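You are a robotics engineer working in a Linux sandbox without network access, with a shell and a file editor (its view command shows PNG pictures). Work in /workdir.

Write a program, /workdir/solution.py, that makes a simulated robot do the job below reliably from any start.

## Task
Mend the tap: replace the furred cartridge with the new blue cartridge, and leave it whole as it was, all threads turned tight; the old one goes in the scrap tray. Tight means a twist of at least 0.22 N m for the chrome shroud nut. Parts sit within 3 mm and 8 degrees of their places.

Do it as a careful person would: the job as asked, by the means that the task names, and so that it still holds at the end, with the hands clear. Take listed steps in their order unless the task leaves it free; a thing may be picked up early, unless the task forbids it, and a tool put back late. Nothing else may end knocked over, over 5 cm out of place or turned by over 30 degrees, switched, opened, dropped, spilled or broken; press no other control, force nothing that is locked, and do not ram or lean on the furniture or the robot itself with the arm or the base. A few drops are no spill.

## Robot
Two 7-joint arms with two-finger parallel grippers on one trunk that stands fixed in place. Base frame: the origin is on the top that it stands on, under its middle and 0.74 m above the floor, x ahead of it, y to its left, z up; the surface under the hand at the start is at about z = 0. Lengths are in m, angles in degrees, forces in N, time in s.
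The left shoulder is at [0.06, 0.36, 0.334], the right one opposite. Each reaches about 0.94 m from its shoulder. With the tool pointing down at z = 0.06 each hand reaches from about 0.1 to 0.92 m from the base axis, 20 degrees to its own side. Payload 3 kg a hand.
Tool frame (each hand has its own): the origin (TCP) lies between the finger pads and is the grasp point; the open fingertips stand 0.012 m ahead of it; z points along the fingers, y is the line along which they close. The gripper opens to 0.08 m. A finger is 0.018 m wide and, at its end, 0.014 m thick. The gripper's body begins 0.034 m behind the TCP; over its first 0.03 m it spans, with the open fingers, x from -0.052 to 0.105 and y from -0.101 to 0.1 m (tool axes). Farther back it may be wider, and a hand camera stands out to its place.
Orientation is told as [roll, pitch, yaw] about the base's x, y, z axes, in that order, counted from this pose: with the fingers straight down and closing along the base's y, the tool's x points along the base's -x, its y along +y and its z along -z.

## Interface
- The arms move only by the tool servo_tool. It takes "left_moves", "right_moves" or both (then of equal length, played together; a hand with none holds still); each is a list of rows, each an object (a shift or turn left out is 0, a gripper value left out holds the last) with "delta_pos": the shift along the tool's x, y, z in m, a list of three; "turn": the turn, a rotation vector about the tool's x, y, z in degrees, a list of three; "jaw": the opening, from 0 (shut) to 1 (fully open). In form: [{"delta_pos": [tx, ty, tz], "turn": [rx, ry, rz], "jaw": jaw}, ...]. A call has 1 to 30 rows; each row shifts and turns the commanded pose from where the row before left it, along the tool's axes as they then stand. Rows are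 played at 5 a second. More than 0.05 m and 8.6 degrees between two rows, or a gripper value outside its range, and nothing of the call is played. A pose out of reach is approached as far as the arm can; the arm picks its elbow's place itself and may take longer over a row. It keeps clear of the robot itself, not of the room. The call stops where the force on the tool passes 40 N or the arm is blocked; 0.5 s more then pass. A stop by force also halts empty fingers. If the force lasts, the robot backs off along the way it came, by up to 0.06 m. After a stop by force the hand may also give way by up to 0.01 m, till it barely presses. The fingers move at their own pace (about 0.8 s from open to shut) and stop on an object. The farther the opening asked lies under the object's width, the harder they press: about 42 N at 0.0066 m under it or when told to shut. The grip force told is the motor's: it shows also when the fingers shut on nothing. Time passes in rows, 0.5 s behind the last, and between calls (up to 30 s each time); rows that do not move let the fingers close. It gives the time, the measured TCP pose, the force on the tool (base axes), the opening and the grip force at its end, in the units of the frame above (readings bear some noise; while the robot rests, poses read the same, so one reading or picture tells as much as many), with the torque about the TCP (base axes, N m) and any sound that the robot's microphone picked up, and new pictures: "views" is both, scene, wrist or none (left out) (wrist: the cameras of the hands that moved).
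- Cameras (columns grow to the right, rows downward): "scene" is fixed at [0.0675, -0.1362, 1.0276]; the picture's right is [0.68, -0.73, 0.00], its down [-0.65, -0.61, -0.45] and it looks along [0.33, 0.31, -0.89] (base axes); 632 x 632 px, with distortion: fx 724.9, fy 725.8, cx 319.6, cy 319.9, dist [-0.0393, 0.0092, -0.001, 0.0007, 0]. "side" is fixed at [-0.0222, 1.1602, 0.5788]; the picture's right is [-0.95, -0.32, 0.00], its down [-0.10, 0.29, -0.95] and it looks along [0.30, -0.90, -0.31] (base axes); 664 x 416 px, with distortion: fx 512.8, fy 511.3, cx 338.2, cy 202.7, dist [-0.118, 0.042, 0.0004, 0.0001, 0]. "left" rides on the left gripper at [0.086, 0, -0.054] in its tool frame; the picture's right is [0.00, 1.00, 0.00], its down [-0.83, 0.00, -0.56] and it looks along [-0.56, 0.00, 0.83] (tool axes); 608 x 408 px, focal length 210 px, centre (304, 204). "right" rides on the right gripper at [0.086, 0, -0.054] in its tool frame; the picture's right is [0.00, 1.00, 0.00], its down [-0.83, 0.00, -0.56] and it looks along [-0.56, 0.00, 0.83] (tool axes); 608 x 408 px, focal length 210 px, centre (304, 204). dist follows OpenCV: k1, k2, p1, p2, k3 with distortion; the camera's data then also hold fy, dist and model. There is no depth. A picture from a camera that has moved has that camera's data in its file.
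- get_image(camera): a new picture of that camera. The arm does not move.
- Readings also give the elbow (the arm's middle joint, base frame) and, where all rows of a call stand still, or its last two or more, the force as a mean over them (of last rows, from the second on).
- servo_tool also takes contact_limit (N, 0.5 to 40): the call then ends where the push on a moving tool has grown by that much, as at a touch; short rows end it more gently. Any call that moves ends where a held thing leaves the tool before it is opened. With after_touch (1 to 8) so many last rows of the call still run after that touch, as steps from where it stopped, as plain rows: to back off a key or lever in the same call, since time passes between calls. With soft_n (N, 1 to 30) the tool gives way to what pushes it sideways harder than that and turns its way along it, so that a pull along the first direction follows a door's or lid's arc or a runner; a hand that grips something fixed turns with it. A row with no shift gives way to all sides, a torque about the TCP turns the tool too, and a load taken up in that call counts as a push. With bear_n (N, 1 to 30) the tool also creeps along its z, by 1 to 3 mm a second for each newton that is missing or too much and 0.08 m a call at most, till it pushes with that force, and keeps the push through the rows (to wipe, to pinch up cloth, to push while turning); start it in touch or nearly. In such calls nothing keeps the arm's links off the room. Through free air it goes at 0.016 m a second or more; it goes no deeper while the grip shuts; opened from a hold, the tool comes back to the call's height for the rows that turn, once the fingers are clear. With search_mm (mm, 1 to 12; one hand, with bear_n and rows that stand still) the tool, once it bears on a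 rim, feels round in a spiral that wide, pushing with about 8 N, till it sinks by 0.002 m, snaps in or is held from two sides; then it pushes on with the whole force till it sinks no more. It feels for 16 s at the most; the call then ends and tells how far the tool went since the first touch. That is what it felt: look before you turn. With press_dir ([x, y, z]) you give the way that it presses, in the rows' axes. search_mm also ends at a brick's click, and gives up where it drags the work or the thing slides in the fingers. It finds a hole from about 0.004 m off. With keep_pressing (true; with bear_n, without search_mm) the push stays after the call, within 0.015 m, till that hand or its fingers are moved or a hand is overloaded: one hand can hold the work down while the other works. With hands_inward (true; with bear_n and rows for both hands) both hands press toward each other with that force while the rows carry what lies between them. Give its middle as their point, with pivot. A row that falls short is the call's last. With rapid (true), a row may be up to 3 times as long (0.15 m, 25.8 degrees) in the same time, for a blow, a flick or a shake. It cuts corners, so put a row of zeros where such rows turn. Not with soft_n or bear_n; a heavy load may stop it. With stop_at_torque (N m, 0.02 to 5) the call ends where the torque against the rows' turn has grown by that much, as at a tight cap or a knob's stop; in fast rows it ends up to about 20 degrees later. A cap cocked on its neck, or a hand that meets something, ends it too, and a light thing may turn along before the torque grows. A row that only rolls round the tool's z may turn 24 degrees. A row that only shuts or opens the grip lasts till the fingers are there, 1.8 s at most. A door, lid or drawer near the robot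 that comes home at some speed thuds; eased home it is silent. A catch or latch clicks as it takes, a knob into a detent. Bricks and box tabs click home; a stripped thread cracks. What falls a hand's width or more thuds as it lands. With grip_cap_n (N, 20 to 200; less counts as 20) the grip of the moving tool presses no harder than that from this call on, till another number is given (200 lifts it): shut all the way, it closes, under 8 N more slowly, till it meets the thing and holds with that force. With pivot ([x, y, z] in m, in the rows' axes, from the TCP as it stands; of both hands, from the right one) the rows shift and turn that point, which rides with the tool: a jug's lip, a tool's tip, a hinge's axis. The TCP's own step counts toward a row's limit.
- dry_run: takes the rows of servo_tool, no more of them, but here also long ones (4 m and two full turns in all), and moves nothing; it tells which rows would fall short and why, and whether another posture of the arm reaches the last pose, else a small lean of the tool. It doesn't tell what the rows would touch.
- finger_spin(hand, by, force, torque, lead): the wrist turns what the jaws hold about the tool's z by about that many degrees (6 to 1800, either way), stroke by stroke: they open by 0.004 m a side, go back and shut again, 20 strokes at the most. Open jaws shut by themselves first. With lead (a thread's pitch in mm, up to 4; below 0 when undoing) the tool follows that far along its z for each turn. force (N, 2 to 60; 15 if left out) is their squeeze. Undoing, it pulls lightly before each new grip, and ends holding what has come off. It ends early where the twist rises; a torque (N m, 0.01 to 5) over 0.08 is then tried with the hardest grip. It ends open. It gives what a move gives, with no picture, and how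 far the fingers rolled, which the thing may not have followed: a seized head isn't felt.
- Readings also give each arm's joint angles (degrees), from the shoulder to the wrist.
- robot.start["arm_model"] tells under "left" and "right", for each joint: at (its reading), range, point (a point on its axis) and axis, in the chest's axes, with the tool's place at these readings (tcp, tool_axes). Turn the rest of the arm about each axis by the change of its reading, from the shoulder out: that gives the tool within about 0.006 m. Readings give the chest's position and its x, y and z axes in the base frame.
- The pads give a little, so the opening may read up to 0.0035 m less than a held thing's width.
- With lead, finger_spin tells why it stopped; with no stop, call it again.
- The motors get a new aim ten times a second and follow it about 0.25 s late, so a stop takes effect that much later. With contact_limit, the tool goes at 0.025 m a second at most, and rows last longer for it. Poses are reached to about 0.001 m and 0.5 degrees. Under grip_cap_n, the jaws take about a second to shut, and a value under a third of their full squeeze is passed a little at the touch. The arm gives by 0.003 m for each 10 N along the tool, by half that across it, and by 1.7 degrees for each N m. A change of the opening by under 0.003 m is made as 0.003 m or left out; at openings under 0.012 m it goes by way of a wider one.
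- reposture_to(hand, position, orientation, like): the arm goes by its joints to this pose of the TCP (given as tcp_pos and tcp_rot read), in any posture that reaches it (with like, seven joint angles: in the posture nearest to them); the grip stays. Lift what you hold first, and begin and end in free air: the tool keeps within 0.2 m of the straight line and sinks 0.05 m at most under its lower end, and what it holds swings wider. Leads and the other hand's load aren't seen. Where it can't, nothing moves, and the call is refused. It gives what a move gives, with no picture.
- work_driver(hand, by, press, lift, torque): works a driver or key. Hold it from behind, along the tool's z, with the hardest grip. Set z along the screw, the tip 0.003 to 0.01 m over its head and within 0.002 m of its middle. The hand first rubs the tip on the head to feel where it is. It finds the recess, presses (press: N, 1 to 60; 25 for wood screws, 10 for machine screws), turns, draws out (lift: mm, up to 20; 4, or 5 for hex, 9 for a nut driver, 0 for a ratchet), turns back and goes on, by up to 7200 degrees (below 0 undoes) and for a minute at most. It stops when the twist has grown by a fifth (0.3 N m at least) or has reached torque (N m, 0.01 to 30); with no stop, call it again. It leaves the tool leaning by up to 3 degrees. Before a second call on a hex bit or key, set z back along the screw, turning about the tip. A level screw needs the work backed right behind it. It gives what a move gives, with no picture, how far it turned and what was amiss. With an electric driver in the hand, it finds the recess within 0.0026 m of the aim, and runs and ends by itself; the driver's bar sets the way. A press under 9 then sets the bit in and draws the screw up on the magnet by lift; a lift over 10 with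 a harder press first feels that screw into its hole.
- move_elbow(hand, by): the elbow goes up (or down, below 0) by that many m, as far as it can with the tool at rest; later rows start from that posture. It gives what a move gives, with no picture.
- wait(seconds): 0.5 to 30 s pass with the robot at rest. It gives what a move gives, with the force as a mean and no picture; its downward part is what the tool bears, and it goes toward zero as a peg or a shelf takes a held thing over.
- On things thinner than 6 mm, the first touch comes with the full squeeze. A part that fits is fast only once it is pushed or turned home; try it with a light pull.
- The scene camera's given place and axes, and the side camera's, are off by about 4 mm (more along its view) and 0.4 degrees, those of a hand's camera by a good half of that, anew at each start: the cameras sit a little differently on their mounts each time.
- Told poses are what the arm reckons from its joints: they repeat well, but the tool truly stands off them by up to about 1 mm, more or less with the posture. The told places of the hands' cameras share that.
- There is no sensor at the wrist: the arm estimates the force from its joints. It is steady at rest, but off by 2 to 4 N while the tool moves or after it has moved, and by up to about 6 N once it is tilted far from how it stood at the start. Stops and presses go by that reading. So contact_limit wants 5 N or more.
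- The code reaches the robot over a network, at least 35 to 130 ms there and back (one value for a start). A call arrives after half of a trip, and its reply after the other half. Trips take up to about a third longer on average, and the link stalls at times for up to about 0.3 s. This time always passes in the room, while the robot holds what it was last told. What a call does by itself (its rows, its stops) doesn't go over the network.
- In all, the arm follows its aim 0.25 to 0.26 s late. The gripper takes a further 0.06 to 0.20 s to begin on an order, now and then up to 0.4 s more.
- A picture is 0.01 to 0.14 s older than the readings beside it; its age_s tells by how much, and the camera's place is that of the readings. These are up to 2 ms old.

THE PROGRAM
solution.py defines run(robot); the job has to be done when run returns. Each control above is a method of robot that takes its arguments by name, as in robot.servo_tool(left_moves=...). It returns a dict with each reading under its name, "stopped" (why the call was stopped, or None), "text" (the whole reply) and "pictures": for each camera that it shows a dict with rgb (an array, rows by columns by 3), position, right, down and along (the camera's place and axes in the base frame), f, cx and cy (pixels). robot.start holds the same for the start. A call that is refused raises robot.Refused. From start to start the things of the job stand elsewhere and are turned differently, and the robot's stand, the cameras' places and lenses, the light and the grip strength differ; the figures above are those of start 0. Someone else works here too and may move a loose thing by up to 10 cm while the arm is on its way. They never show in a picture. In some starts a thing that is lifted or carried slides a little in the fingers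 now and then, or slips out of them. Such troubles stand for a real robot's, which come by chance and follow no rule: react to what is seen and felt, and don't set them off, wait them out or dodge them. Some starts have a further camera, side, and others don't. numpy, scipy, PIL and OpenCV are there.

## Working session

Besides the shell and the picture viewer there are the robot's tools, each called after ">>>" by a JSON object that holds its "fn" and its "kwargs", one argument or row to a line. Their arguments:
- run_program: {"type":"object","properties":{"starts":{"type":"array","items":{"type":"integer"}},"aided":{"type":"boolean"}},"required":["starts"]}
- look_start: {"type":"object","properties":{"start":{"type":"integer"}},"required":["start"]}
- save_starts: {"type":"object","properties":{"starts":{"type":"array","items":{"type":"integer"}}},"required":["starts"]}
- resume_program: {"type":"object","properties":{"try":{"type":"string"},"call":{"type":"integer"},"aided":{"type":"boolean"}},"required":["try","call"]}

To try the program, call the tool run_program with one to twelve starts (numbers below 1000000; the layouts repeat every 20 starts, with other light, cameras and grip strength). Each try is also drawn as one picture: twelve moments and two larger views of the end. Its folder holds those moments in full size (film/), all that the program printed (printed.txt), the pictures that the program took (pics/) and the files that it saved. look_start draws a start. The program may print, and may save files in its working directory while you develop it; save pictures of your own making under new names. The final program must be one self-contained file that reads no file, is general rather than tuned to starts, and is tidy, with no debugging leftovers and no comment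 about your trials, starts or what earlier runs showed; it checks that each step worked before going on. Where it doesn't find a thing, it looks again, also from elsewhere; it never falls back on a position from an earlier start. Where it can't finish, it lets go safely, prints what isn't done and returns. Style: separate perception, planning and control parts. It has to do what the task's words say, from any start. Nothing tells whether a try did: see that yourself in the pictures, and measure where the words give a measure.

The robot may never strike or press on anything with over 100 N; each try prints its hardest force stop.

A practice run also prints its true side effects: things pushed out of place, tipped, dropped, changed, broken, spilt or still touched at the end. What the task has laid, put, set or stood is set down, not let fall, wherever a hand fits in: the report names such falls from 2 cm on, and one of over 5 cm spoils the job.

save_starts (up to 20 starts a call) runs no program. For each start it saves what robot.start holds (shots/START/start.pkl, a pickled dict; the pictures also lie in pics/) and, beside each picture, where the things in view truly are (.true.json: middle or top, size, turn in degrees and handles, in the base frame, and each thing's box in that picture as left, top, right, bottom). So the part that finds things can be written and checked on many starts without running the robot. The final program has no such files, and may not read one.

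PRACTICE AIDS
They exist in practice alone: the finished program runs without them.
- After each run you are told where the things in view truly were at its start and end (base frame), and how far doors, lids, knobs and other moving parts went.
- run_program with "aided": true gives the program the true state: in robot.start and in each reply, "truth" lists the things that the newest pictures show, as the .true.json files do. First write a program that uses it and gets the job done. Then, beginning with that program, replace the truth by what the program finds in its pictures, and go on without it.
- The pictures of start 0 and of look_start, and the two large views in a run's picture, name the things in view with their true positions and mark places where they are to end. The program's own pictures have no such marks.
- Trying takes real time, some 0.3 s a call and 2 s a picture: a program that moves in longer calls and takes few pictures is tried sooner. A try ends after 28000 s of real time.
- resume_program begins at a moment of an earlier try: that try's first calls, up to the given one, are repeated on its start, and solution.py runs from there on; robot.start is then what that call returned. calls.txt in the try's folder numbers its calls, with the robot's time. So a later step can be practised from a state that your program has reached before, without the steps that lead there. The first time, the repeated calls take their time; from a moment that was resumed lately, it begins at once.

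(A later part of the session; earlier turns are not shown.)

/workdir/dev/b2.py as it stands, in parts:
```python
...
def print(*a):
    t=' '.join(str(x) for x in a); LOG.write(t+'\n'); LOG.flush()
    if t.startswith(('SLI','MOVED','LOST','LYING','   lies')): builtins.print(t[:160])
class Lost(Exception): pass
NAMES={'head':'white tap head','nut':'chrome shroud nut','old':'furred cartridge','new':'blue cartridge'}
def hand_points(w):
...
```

```bash
cd /workdir; grep -h "pick new" runs/017_*/log.txt | cut -c1-60; python - <<'E'
import pickle,json,numpy as np
for s in range(20):
    T={}
    for c in ('scene','left','right','side'):
        try:
            for t in json.load(open(f'shots/{s}/pics/000_{c}.true.json'))['things']: T[t['name']]=t
        except FileNotFoundError: pass
    o=[]
    for n in ('white tap head','blue cartridge','scrap tray'):
        if n in T:
            p=np.array(T[n]['centre'][:2]); o.append(f"{p} R{np.linalg.norm(p-[.06,-.36]):.2f} L{np.linalg.norm(p-[.06,.36]):.2f}"+(f" yaw{T[n]['yaw']}" if n=='scrap tray' else ''))
        else: o.append('-')
    print(s,' | '.join(o))
E
cat > dev/data.py <<'E'
import pickle,cv2,numpy as np,glob
def load(run):
    S=pickle.load(open(f'/workdir/runs/{run}/shots.pkl','rb'))
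    for d in S: d['rgb']=cv2.imdecode(d['png'],1)[:,:,::-1].copy()
    return S
def tile(ims,cols,path='/workdir/v/a.png',labels=None):
    h=max(i.shape[0] for i in ims); w=max(i.shape[1] for i in ims)
    rows=(len(ims)+cols-1)//cols; M=np.zeros((rows*h,cols*w,3),np.uint8)
    for k,i in enumerate(ims):
        if i.ndim==2: i=np.dstack([i]*3)
        i=np.ascontiguousarray(i).astype(np.uint8)
        if labels: cv2.putText(i,str(labels[k]),(3,12),0,0.42,(255,255,0),1)
        M[k//cols*h:k//cols*h+i.shape[0],k%cols*w:k%cols*w+i.shape[1]]=i
    cv2.imwrite(path,M[:,:,::-1])
E
cd dev; python - <<'E'
from data import *
ims=[];L=[]
for r in ('017_start4','017_start5','017_start6','017_start7','017_start8','017_start9'):
    S=load(r); ims.append(cv2.resize(S[0]['rgb'],(500,500),interpolation=cv2.INTER_AREA)); L.append(r)
print([(d['tag']) for d in S]); print({k:v for k,v in S[0].items() if k not in('png','rgb','truth')})
tile(ims,3,labels=L)
E
```

```text
  pick new [0.2553 0.0962 0.0492] 96.84691843588647 0.0263
  pick new [0.2308 0.1103 0.049 ] 115.00710602013012 0.0266
  pick new [0.2907 0.1436 0.0488] 110.37643521383639 0.0263
  pick new [0.2271 0.1628 0.0504] 117.25931112062783 0.0261
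  pick new [0.283  0.3787 0.1685] 119.43214874006252 0.0
  pick new [0.28   0.347  0.2462] 119.43214874006252 0.0
  pick new [0.2801 0.3448 0.2462] 119.43214874006252 0.0
  pick new [0.2801 0.3453 0.2458] 119.43214874006252 0.0
  pick new [0.2806 0.3449 0.2461] 119.43214874006252 0.0
  pick new [0.2332 0.0453 0.0497] 111.86974073542636 0.0264
0 [ 0.385 -0.03 ] R0.46 L0.51 | [0.259 0.135] R0.53 L0.30 | [0.403 0.132] R0.60 L0.41 yaw150.0
1 [ 0.385 -0.03 ] R0.46 L0.51 | [0.305 0.202] R0.61 L0.29 | [0.415 0.175] R0.64 L0.40 yaw-90.0
2 [ 0.385 -0.03 ] R0.46 L0.51 | [0.236 0.041] R0.44 L0.36 | -
3 [ 0.385 -0.03 ] R0.46 L0.51 | [0.234 0.164] R0.55 L0.26 | [0.415 0.175] R0.64 L0.40 yaw-90.0
4 [ 0.385 -0.03 ] R0.46 L0.51 | [0.255 0.096] R0.50 L0.33 | [0.343 0.193] R0.62 L0.33 yaw-168.0
5 [ 0.385 -0.03 ] R0.46 L0.51 | [0.231 0.11 ] R0.50 L0.30 | [0.415 0.175] R0.64 L0.40 yaw-90.0
6 [ 0.385 -0.03 ] R0.46 L0.51 | [0.291 0.144] R0.55 L0.32 | [0.4   0.131] R0.60 L0.41 yaw-98.0
7 [ 0.385 -0.03 ] R0.46 L0.51 | [0.227 0.162] R0.55 L0.26 | [0.415 0.175] R0.64 L0.40 yaw-90.0
8 [0.385 0.17 ] R0.62 L0.38 | [0.267 0.383] R0.77 L0.21 | [0.415 0.375] R0.82 L0.36 yaw-90.0
9 [ 0.385 -0.03 ] R0.46 L0.51 | [0.233 0.045] R0.44 L0.36 | [0.391 0.134] R0.59 L0.40 yaw-142.0
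10 [0.335 0.17 ] R0.60 L0.33 | [0.222 0.321] R0.70 L0.17 | [0.365 0.375] R0.80 L0.31 yaw-90.0
11 [ 0.385 -0.03 ] R0.46 L0.51 | [0.173 0.065] R0.44 L0.32 | [0.351 0.149] R0.59 L0.36 yaw-178.0
12 [ 0.385 -0.03 ] R0.46 L0.51 | [0.171 0.087] R0.46 L0.29 | [0.382 0.155] R0.61 L0.38 yaw-13.0
13 [ 0.385 -0.03 ] R0.46 L0.51 | [0.238 0.058] R0.45 L0.35 | [0.415 0.175] R0.64 L0.40 yaw-90.0
14 [0.385 0.12 ] R0.58 L0.40 | [0.258 0.231] R0.62 L0.24 | -
15 [0.385 0.07 ] R0.54 L0.44 | [0.24  0.274] R0.66 L0.20 | [0.354 0.233] R0.66 L0.32 yaw103.0
16 [0.385 0.12 ] R0.58 L0.40 | [0.24  0.168] R0.56 L0.26 | [0.38  0.292] R0.73 L0.33 yaw-85.0
17 [ 0.385 -0.03 ] R0.46 L0.51 | [0.285 0.075] R0.49 L0.36 | [0.415 0.175] R0.64 L0.40 yaw-90.0
18 [ 0.385 -0.03 ] R0.46 L0.51 | [0.186 0.09 ] R0.47 L0.30 | [0.393 0.141] R0.60 L0.40 yaw-138.0
19 [0.335 0.12 ] R0.55 L0.36 | [0.182 0.223] R0.60 L0.18 | [0.365 0.325] R0.75 L0.31 yaw-90.0
['scene', 'survey', 'calib', 'calib', 'calib', 'calib', 'calib', 'calib', 'held_head', 'held_head', 'held_head', 'free_head', 'tap_nut', 'held_nut', 'held_nut', 'held_nut', 'free_nut', 'tap_old', 'held_old', 'held_old', 'held_old', 'held_old', 'free_old', 'far_new', 'near_new', 'near_new', 'at_new', 'held_new', 'held_new', 'held_new', 'tap_new', 'far_nut', 'near_nut', 'near_nut', 'at_nut', 'held_nut', 'held_nut', 'held_nut', 'tap_done', 'far_head', 'near_head', 'near_head', 'at_head', 'held_head', 'held_head', 'held_head', 'end']
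{'position': array([0.0879, 0.0252, 1.0347]), 'right': array([ 0.4043, -0.9146,  0.    ]), 'down': array([-0.8981, -0.397 , -0.1891]), 'along': array([ 0.173 ,  0.0765, -0.982 ]), 'f': 676.5, 'cx': 319.6, 'cy': 319.9, 'fy': 677.3, 'dist': array([-0.0393,  0.0092, -0.001 ,  0.0007,  0.    ]), 'model': 'radial', 'age_s': 0.104, 'tag': 'scene', 'cam': 'scene', 'tcp': array([ 0.2691, -0.7209,  0.4206]), 'rot': array([[-0.64278761,  0.76604328,  0.001337  ],
       [ 0.76604444,  0.64278663,  0.00112188],
       [ 0.        ,  0.00174533, -0.99999848]]), 'width': 0.08, 't': 8.3}
```

View /workdir/v/a.png

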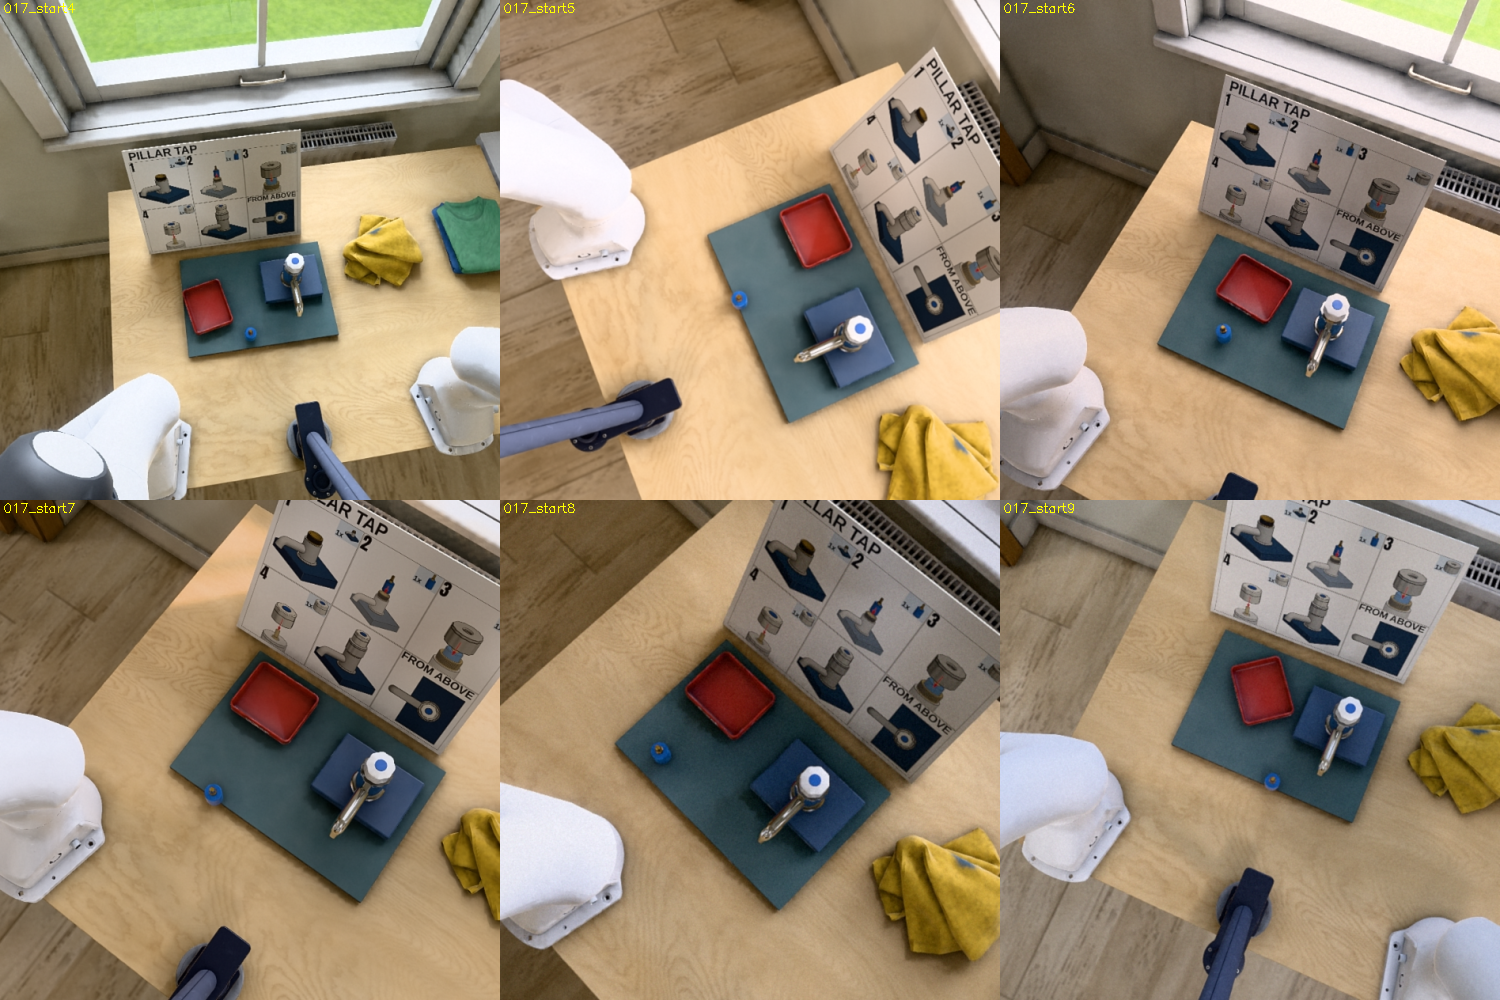

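```bash
cd /workdir/dev; python - <<'E'
from data import *
S=load('017_start6')
ims=[];L=[]
for i in (1,4,12,17,23,24,30,31,32,33,39,40):
    ims.append(S[i]['rgb'][:,44:564]); L.append(S[i]['tag']+str(S[i]['tcp'].round(2)))
tile(ims,3,labels=L)
E
```

```text
(no output)
```

View /workdir/v/a.png

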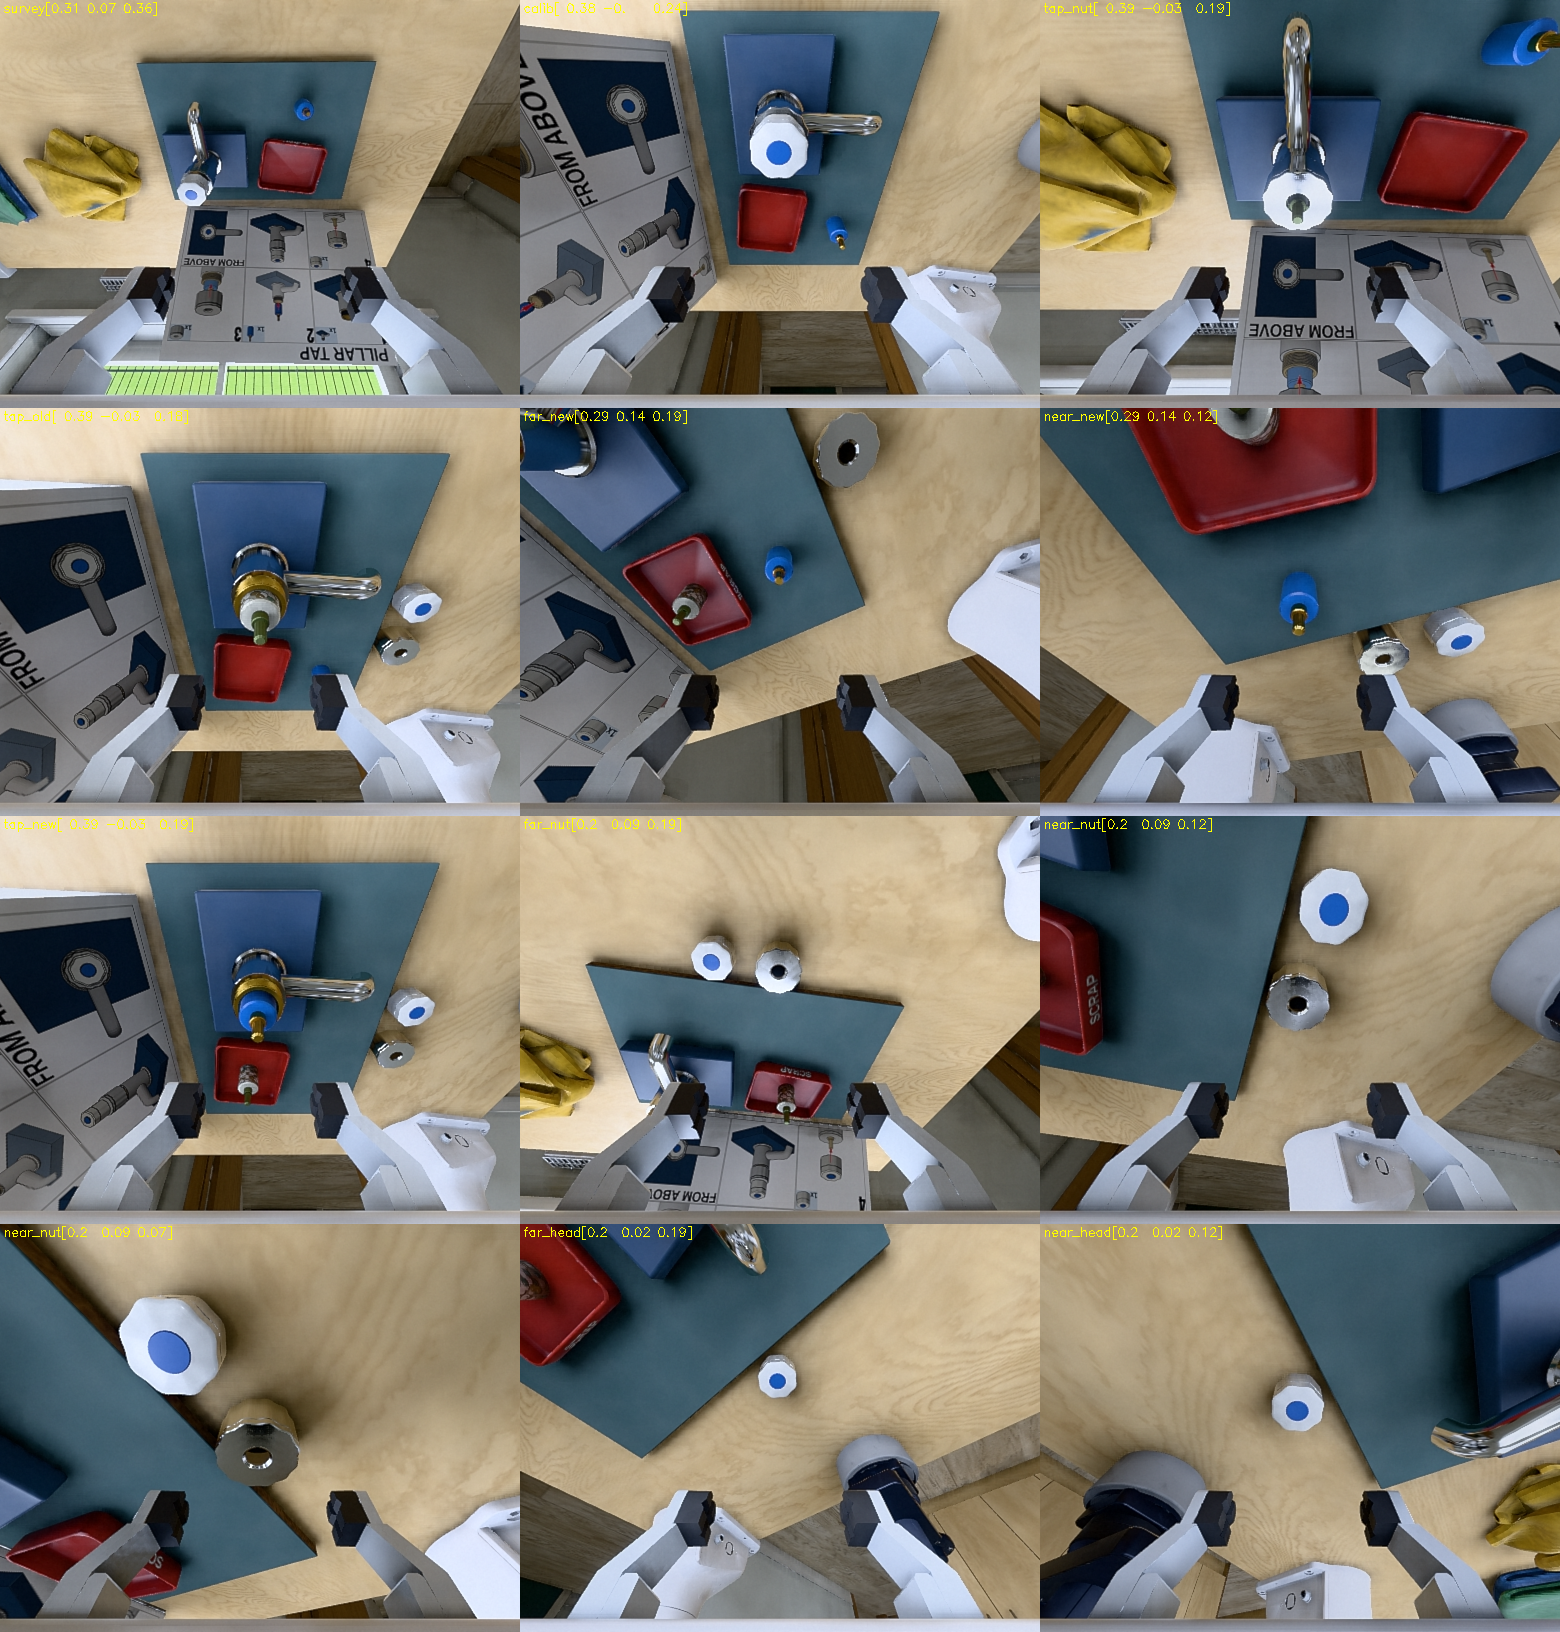

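```bash
cd /workdir/dev; cat > view.py <<'E'
import numpy as np, cv2
class View:
    def __init__(s,p):
        s.rgb=np.asarray(p['rgb']); s.place=np.array(p['position'],float)
        s.axes=np.array([p['right'],p['down'],p['along']],float)
        s.f=np.array([p['f'],p.get('fy',p['f'])]); s.c=np.array([p['cx'],p['cy']],float)
        s.dist=np.array(p['dist'],float) if p.get('dist') is not None else np.zeros(5)
    def project(s,P):
        q=(np.asarray(P)-s.place)@s.axes.T; z=np.maximum(q[...,2],1e-3); x,y=q[...,0]/z,q[...,1]/z
        k1,k2,p1,p2,k3=s.dist; r=x*x+y*y; g=1+r*(k1+r*(k2+r*k3))
        return np.stack([x*g+2*p1*x*y+p2*(r+2*x*x),y*g+p1*(r+2*y*y)+2*p2*x*y],-1)*s.f+s.c
E
python - <<'E'
from data import *
from view import View
import pickle,json
np.set_printoptions(precision=2,suppress=True,linewidth=200)
rows={}
def add(v,T,cam):
    if 'white tap head' not in T: return
    h=np.array(T['white tap head']['centre']); t=h*[1,1,0]
    pts={'board':[t+[x,y,0.012] for x in(-0.14,-0.1) for y in(-0.07,0.07,0.12,0.18,0.26)],
         'plate':[t+[x,y,0.032] for x in(-0.04,0.04) for y in(-0.06,0.06)],
         'table':[t+[x,y,0] for x in(-0.19,-0.21) for y in(-0.1,0,0.1,0.2)],
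         'disc':[h+[0,0,0.015]],'white':[h+[x,y,0.014] for x,y in((.014,0),(-.014,0),(0,.014),(0,-.014))]}
    if 'scrap tray' in T: pts['tray']=[np.array(T['scrap tray']['centre'])+[x,y,-0.007] for x in(-.02,.02) for y in(-.02,.02)]
    if 'blue cartridge' in T: pts['blue']=[np.array(T['blue cartridge']['centre'])+[0,0,-0.01]]
    for k,P in pts.items():
        u=np.round(v.project(np.array(P))).astype(int); ok=(u>=0).all(1)&(u[:,0]<v.rgb.shape[1])&(u[:,1]<v.rgb.shape[0])
        if ok.sum()==0: continue
        c=np.median(v.rgb[u[ok,1],u[ok,0]],0).astype(np.uint8)
        rows.setdefault((cam,k),[]).append(cv2.cvtColor(c[None,None].astype(np.float32)/255,cv2.COLOR_RGB2HSV)[0,0])
for s in range(20):
    st=pickle.load(open(f'../shots/{s}/start.pkl','rb')); T={}
    for c in st['pictures']:
        T.update({t['name']:t for t in json.load(open(f'../shots/{s}/pics/000_{c}.true.json'))['things']})
    for c in('scene','left','right'): add(View(st['pictures'][c]),T,'scene0' if c=='scene' else 'wrist0')
for r in sorted(glob.glob('../runs/01[67]*')):
    S=load(r.split('/')[-1]); T={}
    for d in S[:8]: T.update(d['truth'])
    for d in S[:8]: add(View(d),T,d['cam'])
for k in sorted(rows,key=lambda k:k[::-1]):
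    A=np.array(rows[k]); 
    if k[1]=='tray': A[:,0]=(A[:,0]+180)%360-180
    q=(0,10,50,90,100) if k[0] in('scene','right') else (10,25,50,75,90)
    print(k,len(A),'H',np.percentile(A[:,0],q).round(),'S',np.percentile(A[:,1],q),'V',np.percentile(A[:,2],q))
E
```

```text
('right', 'blue') 58 H [  9. 160. 212. 217. 315.] S [0.06 0.52 0.9  0.99 1.  ] V [0.16 0.38 0.56 0.88 1.  ]
('scene', 'blue') 9 H [ 30.  34. 213. 217. 217.] S [0.2  0.37 0.62 0.85 0.88] V [0.31 0.34 0.53 0.61 0.64]
('scene0', 'blue') 20 H [ 36. 211. 212. 214. 217.] S [0.41 0.58 0.8  0.85 0.91] V [0.29 0.41 0.52 0.59 0.65]
('wrist0', 'blue') 2 H [221. 238. 267. 295. 313.] S [0.16 0.28 0.48 0.68 0.8 ] V [0.28 0.31 0.38 0.44 0.48]
('right', 'board') 63 H [186. 191. 197. 202. 206.] S [0.21 0.24 0.36 0.44 0.53] V [0.28 0.31 0.37 0.49 0.63]
('scene', 'board') 9 H [193. 193. 199. 202. 203.] S [0.25 0.27 0.31 0.38 0.41] V [0.3  0.32 0.38 0.47 0.49]
('scene0', 'board') 20 H [177. 185. 193. 196. 199.] S [0.26 0.27 0.32 0.39 0.41] V [0.25 0.31 0.34 0.37 0.42]
('wrist0', 'board') 3 H [169. 170. 171. 182. 188.] S [0.23 0.24 0.26 0.33 0.36] V [0.31 0.32 0.34 0.35 0.36]
('right', 'disc') 63 H [211. 215. 216. 222. 224.] S [0.4  0.5  0.83 0.89 0.92] V [0.52 0.62 0.76 0.96 1.  ]
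('scene', 'disc') 9 H [206. 206. 219. 225. 225.] S [0.03 0.11 0.41 0.8  0.82] V [0.63 0.66 0.75 0.95 1.  ]
('scene0', 'disc') 20 H [213. 216. 218. 220. 222.] S [0.06 0.27 0.63 0.72 0.83] V [0.55 0.63 0.74 0.92 0.96]
('wrist0', 'disc') 8 H [214. 215. 216. 217. 219.] S [0.57 0.79 0.82 0.85 0.86] V [0.69 0.74 0.78 0.82 0.85]
('right', 'plate') 63 H [206. 213. 215. 218. 228.] S [0.35 0.42 0.55 0.65 0.7 ] V [0.31 0.33 0.41 0.58 0.65]
('scene', 'plate') 9 H [212. 212. 216. 218. 219.] S [0.36 0.38 0.46 0.62 0.67] V [0.32 0.36 0.43 0.5  0.51]
('scene0', 'plate') 20 H [212. 213. 214. 216. 217.] S [0.44 0.48 0.55 0.62 0.66] V [0.27 0.32 0.35 0.42 0.5 ]
('wrist0', 'plate') 25 H [210. 211. 213. 215. 216.] S [0.56 0.61 0.65 0.68 0.71] V [0.26 0.28 0.32 0.36 0.38]
('right', 'table') 54 H [29. 32. 35. 39. 50.] S [0.27 0.29 0.34 0.42 0.44] V [0.58 0.64 0.73 0.95 1.  ]
('scene', 'table') 9 H [32. 32. 34. 40. 45.] S [0.26 0.32 0.36 0.38 0.39] V [0.67 0.68 0.77 0.86 0.94]
('scene0', 'table') 20 H [32. 34. 36. 37. 39.] S [0.34 0.36 0.37 0.4  0.42] V [0.61 0.64 0.72 0.77 0.8 ]
('right', 'tray') 63 H [-31.   1.   6.   8.   9.] S [0.54 0.67 0.81 0.9  0.93] V [0.41 0.45 0.51 0.64 0.75]
('scene', 'tray') 9 H [-7. -0.  2.  4.  4.] S [0.46 0.6  0.75 0.79 0.86] V [0.42 0.45 0.54 0.6  0.68]
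('scene0', 'tray') 18 H [0. 3. 3. 5. 6.] S [0.68 0.72 0.76 0.81 0.87] V [0.42 0.44 0.49 0.54 0.55]
('wrist0', 'tray') 18 H [2. 3. 5. 6. 7.] S [0.68 0.72 0.76 0.8  0.82] V [0.45 0.47 0.52 0.58 0.63]
('right', 'white') 63 H [  0. 180. 221. 314. 351.] S [0.   0.01 0.08 0.13 0.14] V [0.71 0.8  0.9  1.   1.  ]
('scene', 'white') 9 H [215. 217. 228. 245. 254.] S [0.06 0.09 0.13 0.47 0.53] V [0.67 0.74 0.8  0.92 0.93]
('scene0', 'white') 20 H [212. 215. 219. 237. 261.] S [0.03 0.06 0.12 0.27 0.39] V [0.67 0.73 0.8  0.86 0.91]
('wrist0', 'white') 11 H [ 24.  60. 208. 221. 227.] S [0.   0.03 0.07 0.09 0.11] V [0.8  0.86 0.94 0.98 1.  ]
```

```bash
cd /workdir/dev; python - <<'E'
from data import *
S=load('017_start6'); S2=load('017_start9')
ims=[];L=[]
for s in (S,S2):
  for tag,k in (('held_head',1),('held_head',-1),('held_nut',1),('held_nut',-1),('held_old',1),('held_new',1),('held_new',-1),('at_nut',0),('at_head',0),('at_new',0)):
    d=[x for x in s if x['tag']==tag][k]
    ims.append(cv2.resize(d['rgb'][190:390,224:384],None,fx=2,fy=2,interpolation=cv2.INTER_CUBIC)); L.append(tag)
tile(ims,5,labels=L)
E
```

```text
(no output)
```

View /workdir/v/a.png

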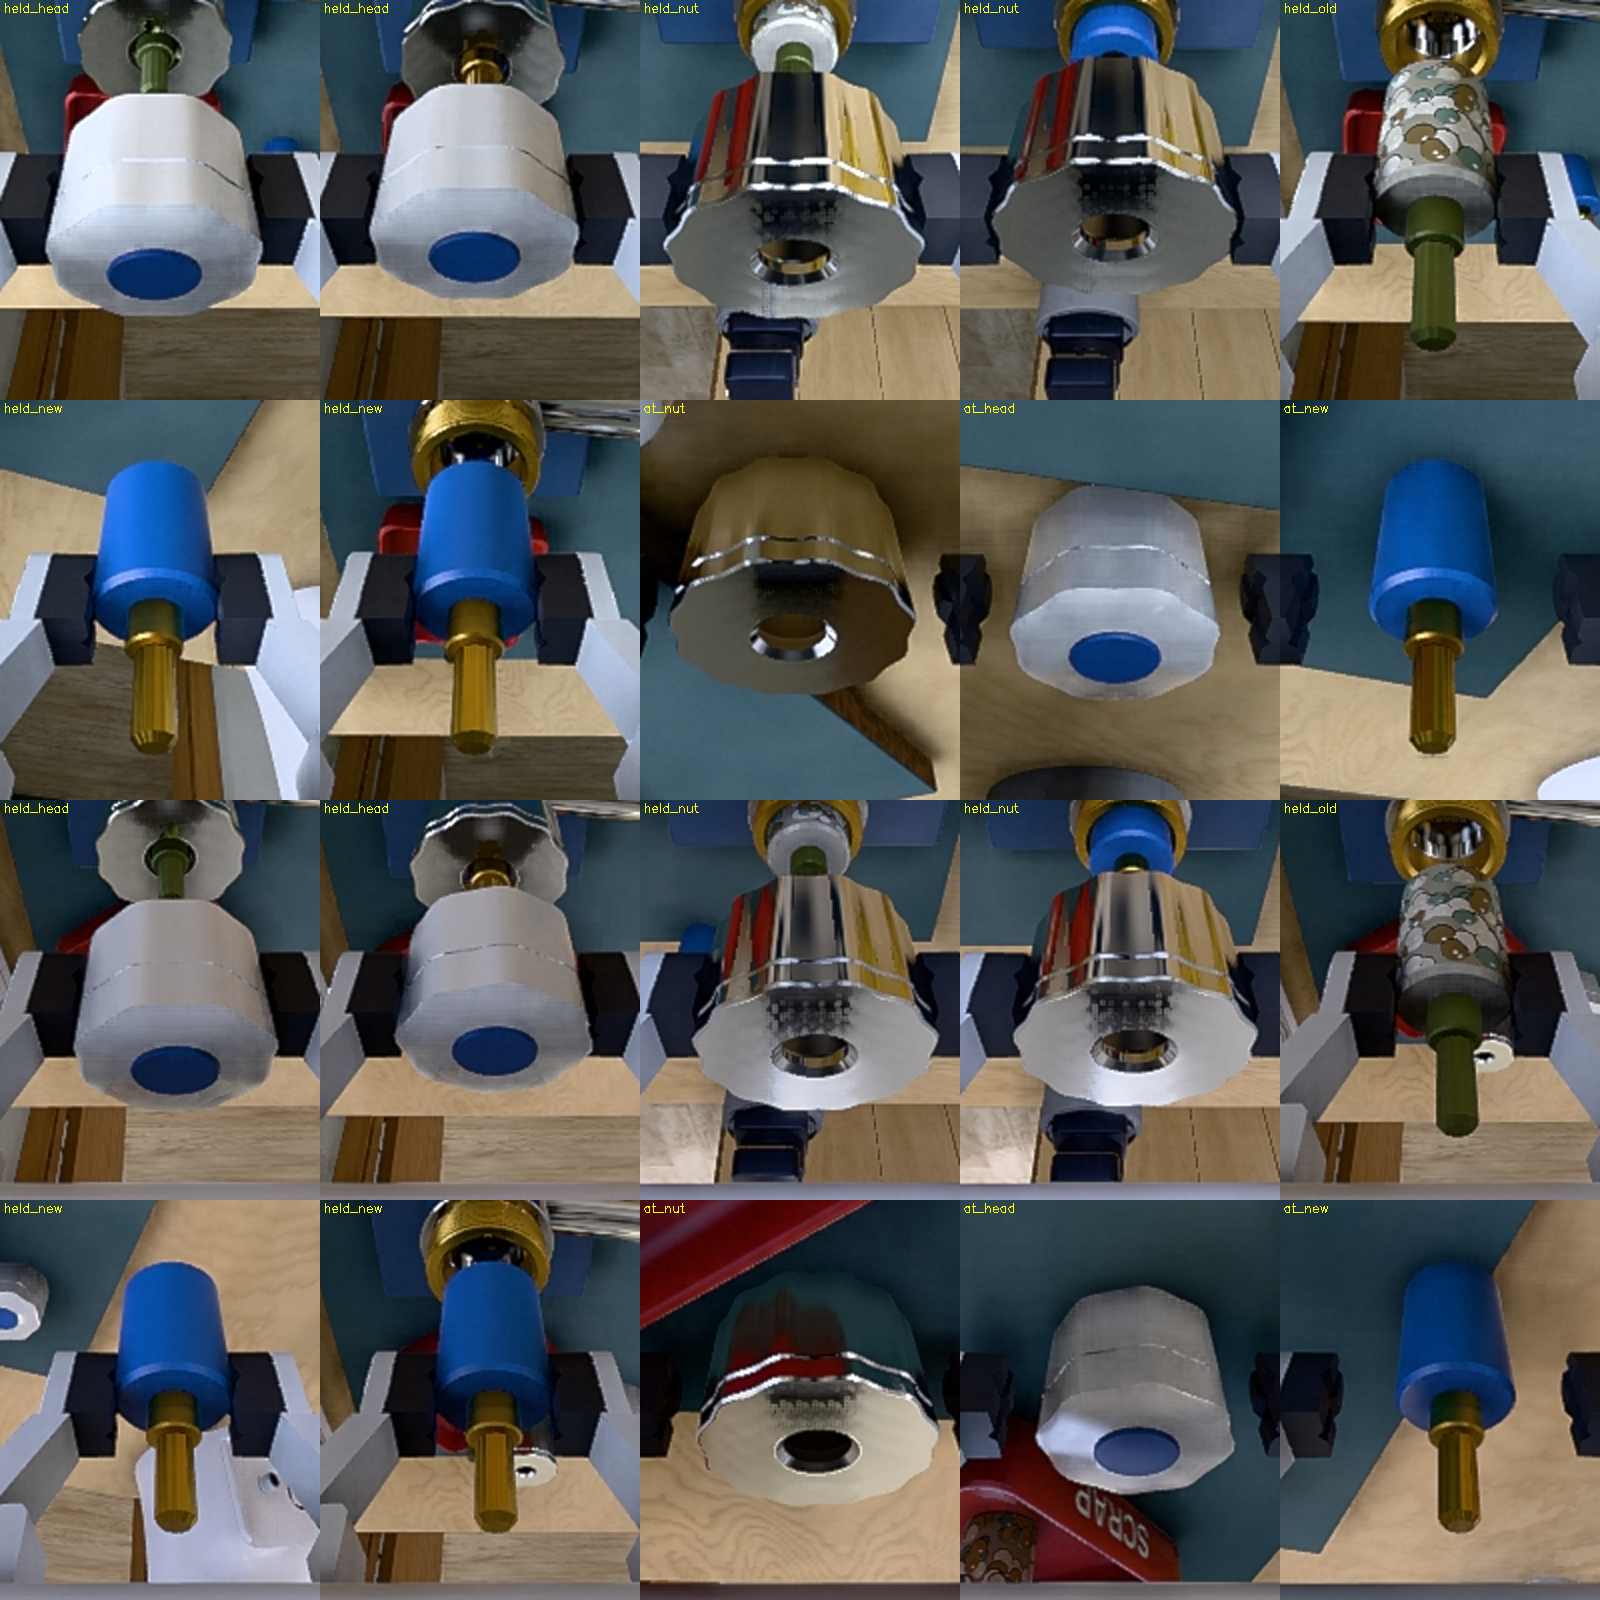

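```bash
cd /workdir/dev; cat > fit0.py <<'E'
import numpy as np, cv2
from scipy.spatial.transform import Rotation
from scipy.optimize import least_squares
UP=np.array([0,0,1.])
def unit(v): return v/np.maximum(np.linalg.norm(v,axis=-1,keepdims=True),1e-9)
class View:
    def __init__(s,p,mount=None):
        s.rgb=np.asarray(p['rgb']); s.told_place=np.array(p['position'],float)
        s.told_axes=np.array([p['right'],p['down'],p['along']],float)
        s.f=np.array([p['f'],p.get('fy',p['f'])]); s.c=np.array([p['cx'],p['cy']],float)
        s.dist=np.array(p['dist'],float) if p.get('dist') is not None else None
        s.correct(np.zeros(6) if mount is None else mount); s.fields={}
        s.hsv=cv2.cvtColor(cv2.GaussianBlur(s.rgb.astype(np.float32)/255,(0,0),0.8),cv2.COLOR_RGB2HSV)
    def correct(s,m):
        s.place=s.told_place+m[:3]@s.told_axes; s.axes=Rotation.from_rotvec(m[3:]).as_matrix()@s.told_axes
    def project(s,P):
        q=(P-s.place.astype(P.dtype))@s.axes.T.astype(P.dtype); z=np.maximum(q[...,2],1e-3); x,y=q[...,0]/z,q[...,1]/z
        if s.dist is not None:
            k1,k2,p1,p2,k3=s.dist.tolist(); r=np.minimum(x*x+y*y,1.); g=1+r*(k1+r*(k2+r*k3))
            x,y=x*g+2*p1*x*y+p2*(r+2*x*x),y*g+p1*(r+2*y*y)+2*p2*x*y
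        return np.stack([x*float(s.f[0])+float(s.c[0]),y*float(s.f[1])+float(s.c[1])],-1)
    def field(s,blur,g0=0.03):
        if blur not in s.fields:
            L=cv2.GaussianBlur(np.log(s.rgb.astype(np.float32)+25),(0,0),0.7)
            gx,gy=cv2.Sobel(L,-1,1,0,scale=1/8),cv2.Sobel(L,-1,0,1,scale=1/8)
            xx,yy,xy=(gx*gx).mean(2),(gy*gy).mean(2),(gx*gy).mean(2)
            e=xx+yy; peak=cv2.dilate(e,np.ones((3,3)))
            F=np.dstack([yy-xx,-2*xy])/(peak+g0**2)[...,None]
            s.fields[blur]=cv2.GaussianBlur(F,(0,0),blur)*np.float32(np.hypot(1,blur))
        return s.fields[blur]
def sample(im,uv):
    uv=np.ascontiguousarray(uv,np.float32)
    return np.concatenate([cv2.remap(im,uv[i:i+30000],None,cv2.INTER_LINEAR) for i in range(0,len(uv),30000)])
class Shape:
    def __init__(s,drums,marks=(),gap=0.004):
        pts=[]   # h, r, angle, kind, facing
        for h0,h1,r,ends in drums:
            n=max(2,round((h1-h0)/gap))
            pts+=[(h0+(h1-h0)*(i+.5)/n,r,sg,0,0) for i in range(n) for sg in(-1,1)]
            for h,f in((h0,-1),(h1,1)):
                if f in ends: n=max(6,round(2*np.pi*r/gap)); pts+=[(h,r,2*np.pi*(i+.5)/n,1,f) for i in range(n)]
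        for h,r,f in marks:
            n=max(8,round(2*np.pi*r/gap*2)); pts+=[(h,r,2*np.pi*(i+.5)/n,2,f) for i in range(n)]
        s.h,s.r,s.phi,s.kind,s.face=np.array(pts,np.float32).T
    def outline(s,eye,c,a):
        v=eye.astype(np.float32)-c; along=(v*a).sum(-1,keepdims=True); u=v-along*a; d=np.linalg.norm(u,axis=-1,keepdims=True)+1e-6; u=u/d; w=np.cross(a,u)
        graze=np.minimum(s.r/d,1); side=s.kind==0
        cos=np.where(side,graze,np.cos(s.phi)); sin=np.where(side,s.phi*np.sqrt(1-graze**2),np.sin(s.phi))
        facing=s.face*(along-s.h)>0.15*d
        seen=np.where(side,graze<1,facing|((s.kind==1)&(cos>graze)))
        a,u,w=a[:,None],u[:,None],w[:,None]
        P=c[:,None]+s.h[:,None]*a+(s.r*cos)[...,None]*u+(s.r*sin)[...,None]*w
        T=np.where(side[:,None],a,cos[...,None]*w-sin[...,None]*u)
        return P,T,seen
    def match(s,view,c,a,blur):
        c=np.asarray(c,np.float32); a=np.broadcast_to(np.asarray(a,np.float32),c.shape)
        P,T,seen=s.outline(view.place,c,a)
        uv=view.project(P); t=view.project(P+np.float32(1e-3)*T)-uv; x,y=t[...,0],t[...,1]
        F=sample(view.field(blur),uv)
        L=np.sqrt(x*x+y*y)+1e-9
        fit=(F[...,0]*(x*x-y*y)+F[...,1]*2*x*y)/L**2
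        wgt=seen*L
        return (fit*wgt).sum(1)/(wgt.sum(1)+1e-9)
HEAD=Shape([(-0.0145,0.0135,0.0203,(-1,1))],[(0.0145,0.009,1)])
NUT=Shape([(-0.0145,0.0145,0.0243,(-1,1))],[(0.0145,0.0065,1)])
CART=Shape([(-0.03,0.006,0.014,(-1,1)),(0.006,0.014,0.0055,(1,)),(0.014,0.03,0.004,(1,))])
DISC=Shape([],[(0.0145,0.009,1)],gap=0.002)
def grid(*ax): return np.stack(np.meshgrid(*ax,indexing='ij'),-1).reshape(-1,len(ax))
def locate(shape,views,c,a=UP,span=0.008):
    c=np.array(c,float)
    for sp,st,blur in((span,0.001,1.2),(0.0012,0.0002,0.6)):
        o=np.arange(-sp,sp+1e-9,st); C=c+grid(o,o,[0.])
        sc=np.mean([shape.match(v,C,a,blur) for v in views],0); c=C[sc.argmax()]
    return c,sc.max()
def calibrate(views,marks,z):
    pix=[v.project(m) for v,m in zip(views,marks)]
    def res(x):
        for v in views: v.correct(x[2:])
        return np.r_[np.ravel([v.project(np.r_[x[:2],z])-p for v,p in zip(views,pix)])/0.4,x[2:5]/0.002,x[5:]/0.004]
    r=least_squares(res,np.r_[np.mean(marks,0)[:2],np.zeros(6)],x_scale=1e-3); res(r.x)
    return np.r_[r.x[:2],z],r.x[2:],r.fun[:-6]*0.4
E
cat > t1.py <<'E'
from data import *
from fit0 import *
np.set_printoptions(precision=2,suppress=True,linewidth=200)
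M={}
for r in sorted(glob.glob('../runs/01[67]*')):
    r=r.split('/')[-1]; S=load(r); 
    V=[View(d) for d in S if d['tag']=='calib']; h=np.array(S[2]['truth']['white tap head']['centre'])-[0,0,0.0005]
    for sh in (DISC,HEAD):
        for v in V: v.correct(np.zeros(6))
        f=[locate(sh,[v],h) for v in V]
        p,m,e=calibrate(V,[x[0]+[0,0,0.0145] for x in f],0.151)
        print(r,'sc',np.array([x[1] for x in f]),'err',(p-h)[:2]*1000,'mount',m[:3]*1000,np.degrees(m[3:]),'res',e.std().round(2))
        if sh is DISC: M[r]=m
pickle.dump(M,open('mounts.pkl','wb'))
E
python t1.py
```

```text
016_start1 sc [0.76 0.77 0.7  0.73 0.7  0.75] err [-0.34  0.44] mount [ 2.8  -1.37 -0.57] [-0.02 -0.02  0.08] res 0.1
016_start1 sc [0.65 0.64 0.61 0.59 0.58 0.61] err [-0.23  0.45] mount [ 2.61 -1.18 -0.53] [-0.05 -0.08  0.07] res 0.09
016_start2 sc [0.74 0.72 0.72 0.74 0.72 0.72] err [-0.75  0.32] mount [-0.48  1.56 -0.2 ] [0.05 0.06 0.03] res 0.16
016_start2 sc [0.63 0.57 0.6  0.54 0.53 0.57] err [-0.62  0.3 ] mount [-0.43  1.79 -0.37] [0.03 0.1  0.08] res 0.12
016_start3 sc [0.71 0.72 0.81 0.79 0.81 0.79] err [-0.49  0.15] mount [ 0.55 -0.18  2.72] [ 0.07 -0.16 -0.12] res 0.17
016_start3 sc [0.59 0.56 0.63 0.56 0.59 0.59] err [-0.46  0.11] mount [0.54 0.05 2.46] [ 0.03 -0.17 -0.18] res 0.18
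017_start4 sc [0.74 0.77 0.74 0.79 0.7  0.77] err [-0.83  0.45] mount [ 1.5  -0.59  0.3 ] [ 0.02 -0.06  0.01] res 0.13
017_start4 sc [0.62 0.58 0.59 0.56 0.48 0.57] err [-0.63  0.4 ] mount [ 1.38 -0.41  0.2 ] [-0.01 -0.09 -0.03] res 0.11
017_start5 sc [0.59 0.55 0.51 0.51 0.54 0.52] err [ 0.58 -0.8 ] mount [-1.15 -0.38 -4.07] [-0.   -0.06 -0.17] res 0.37
017_start5 sc [0.55 0.52 0.55 0.47 0.52 0.53] err [ 1.18 -0.43] mount [-1.12  0.65 -4.25] [-0.16 -0.03 -0.04] res 0.27
017_start6 sc [0.76 0.77 0.81 0.84 0.79 0.83] err [0.17 0.1 ] mount [1.44 0.72 3.6 ] [ 0.07 -0.01 -0.03] res 0.18
017_start6 sc [0.63 0.56 0.6  0.52 0.56 0.53] err [0.25 0.11] mount [1.22 0.94 3.5 ] [ 0.07 -0.08 -0.06] res 0.14
017_start7 sc [0.74 0.71 0.64 0.71 0.66 0.68] err [-0.04  0.68] mount [ 0.94  0.82 -0.25] [0.07 0.08 0.16] res 0.18
017_start7 sc [0.65 0.64 0.64 0.6  0.59 0.62] err [0.09 0.8 ] mount [ 0.96  1.14 -0.26] [0.03 0.08 0.14] res 0.17
017_start8 sc [0.79 0.82 0.77 0.85 0.77 0.84] err [0.26 0.13] mount [3.27 0.9  3.84] [ 0.15 -0.12 -0.07] res 0.2
017_start8 sc [0.62 0.55 0.59 0.53 0.57 0.54] err [0.36 0.04] mount [3.34 1.04 3.74] [ 0.14 -0.1  -0.08] res 0.18
017_start9 sc [0.76 0.76 0.72 0.76 0.69 0.74] err [0.46 0.62] mount [-2.62 -0.54 -1.05] [-0.    0.03 -0.04] res 0.19
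017_start9 sc [0.64 0.59 0.64 0.59 0.59 0.61] err [0.49 0.58] mount [-2.71 -0.52 -1.23] [-0.   -0.01 -0.05] res 0.18
```

```bash
cd /workdir/dev; cat > t2.py <<'E'
from data import *
from fit0 import *
M=pickle.load(open('mounts.pkl','rb'))
N={'head':'white tap head','nut':'chrome shroud nut','old':'furred cartridge','new':'blue cartridge'}
hs=np.arange(-0.04,0.036,0.0005); rs=np.arange(0.002,0.032,0.0005)
acc={}
def rings(v,c,mode):
    H,R=np.meshgrid(hs,rs,indexing='ij'); H,R=H.ravel(),R.ravel()
    u=(v.place-c)*[1,1,0]; d=np.linalg.norm(u); u/=d; w=np.cross(UP,u)
    if mode=='side':
        cos=np.repeat((R/d)[:,None],2,1); sin=np.sqrt(1-cos**2)*[1,-1]
    else:
        ph=np.linspace(-1.2,1.2,14)+(np.pi if mode=='far' else 0); cos=np.cos(ph)+0*R[:,None]; sin=np.sin(ph)+0*R[:,None]
    P=c+H[:,None,None]*UP+R[:,None,None]*(cos[...,None]*u+sin[...,None]*w)
    T=UP+0*P if mode=='side' else cos[...,None]*w-sin[...,None]*u
    uv=v.project(P); t=unit(v.project(P+1e-3*T)-uv); F=sample(v.field(0.4),uv)
    return (F[...,0]*(t[...,0]**2-t[...,1]**2)+F[...,1]*2*t[...,0]*t[...,1]).mean(1).reshape(len(hs),len(rs))
for r in M:
    for d in load(r):
        k=d['tag'].split('_')
        if k[0] in('near','at','free','held','tap') or d['tag']=='calib':
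            n='head' if d['tag']=='calib' else k[1]
            if n not in N or N[n] not in d['truth']: continue
            x=d['truth'][N[n]]; c=np.array(x['centre'])
            if x['tilt']>2 or np.linalg.norm(c-d['tcp'])>0.13: continue
            v=View(d,M[r]); sh={'head':HEAD,'nut':NUT}.get(n,CART)
            c=c-[0,0,0.0005*(n=='head')]
            c,_=locate(sh,[v],c,span=0.002)
            key=n if k[0]!='tap' else 'tap_'+n
            for m in('near','far','side'): acc.setdefault((key,m),[]).append(rings(v,c,m))
ims=[];L=[]
for key in('head','nut','new','old','tap_old','tap_new'):
    im=np.dstack([np.mean(acc[key,m],0) for m in('near','far','side')])
    im=cv2.resize(np.clip(im[::-1]*330,0,255).astype(np.uint8),None,fx=5,fy=5,interpolation=cv2.INTER_NEAREST)
    for h in range(-40,36,5): y=int((hs[-1]-h/1000)/0.0005*5+2); cv2.line(im,(0,y),(8,y),(255,255,255)); cv2.putText(im,str(h),(10,y+4),0,0.35,(255,255,255))
    for q in range(5,32,5): x=int((q/1000-rs[0])/0.0005*5+2); cv2.line(im,(x,im.shape[0]-9),(x,im.shape[0]),(255,255,255)); cv2.putText(im,str(q),(x-5,im.shape[0]-12),0,0.35,(255,255,255))
    ims.append(im);L.append('     '+key+str(len(acc[key,'near'])))
tile(ims,6,labels=L)
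E
python t2.py
```

```text
(no output)
```

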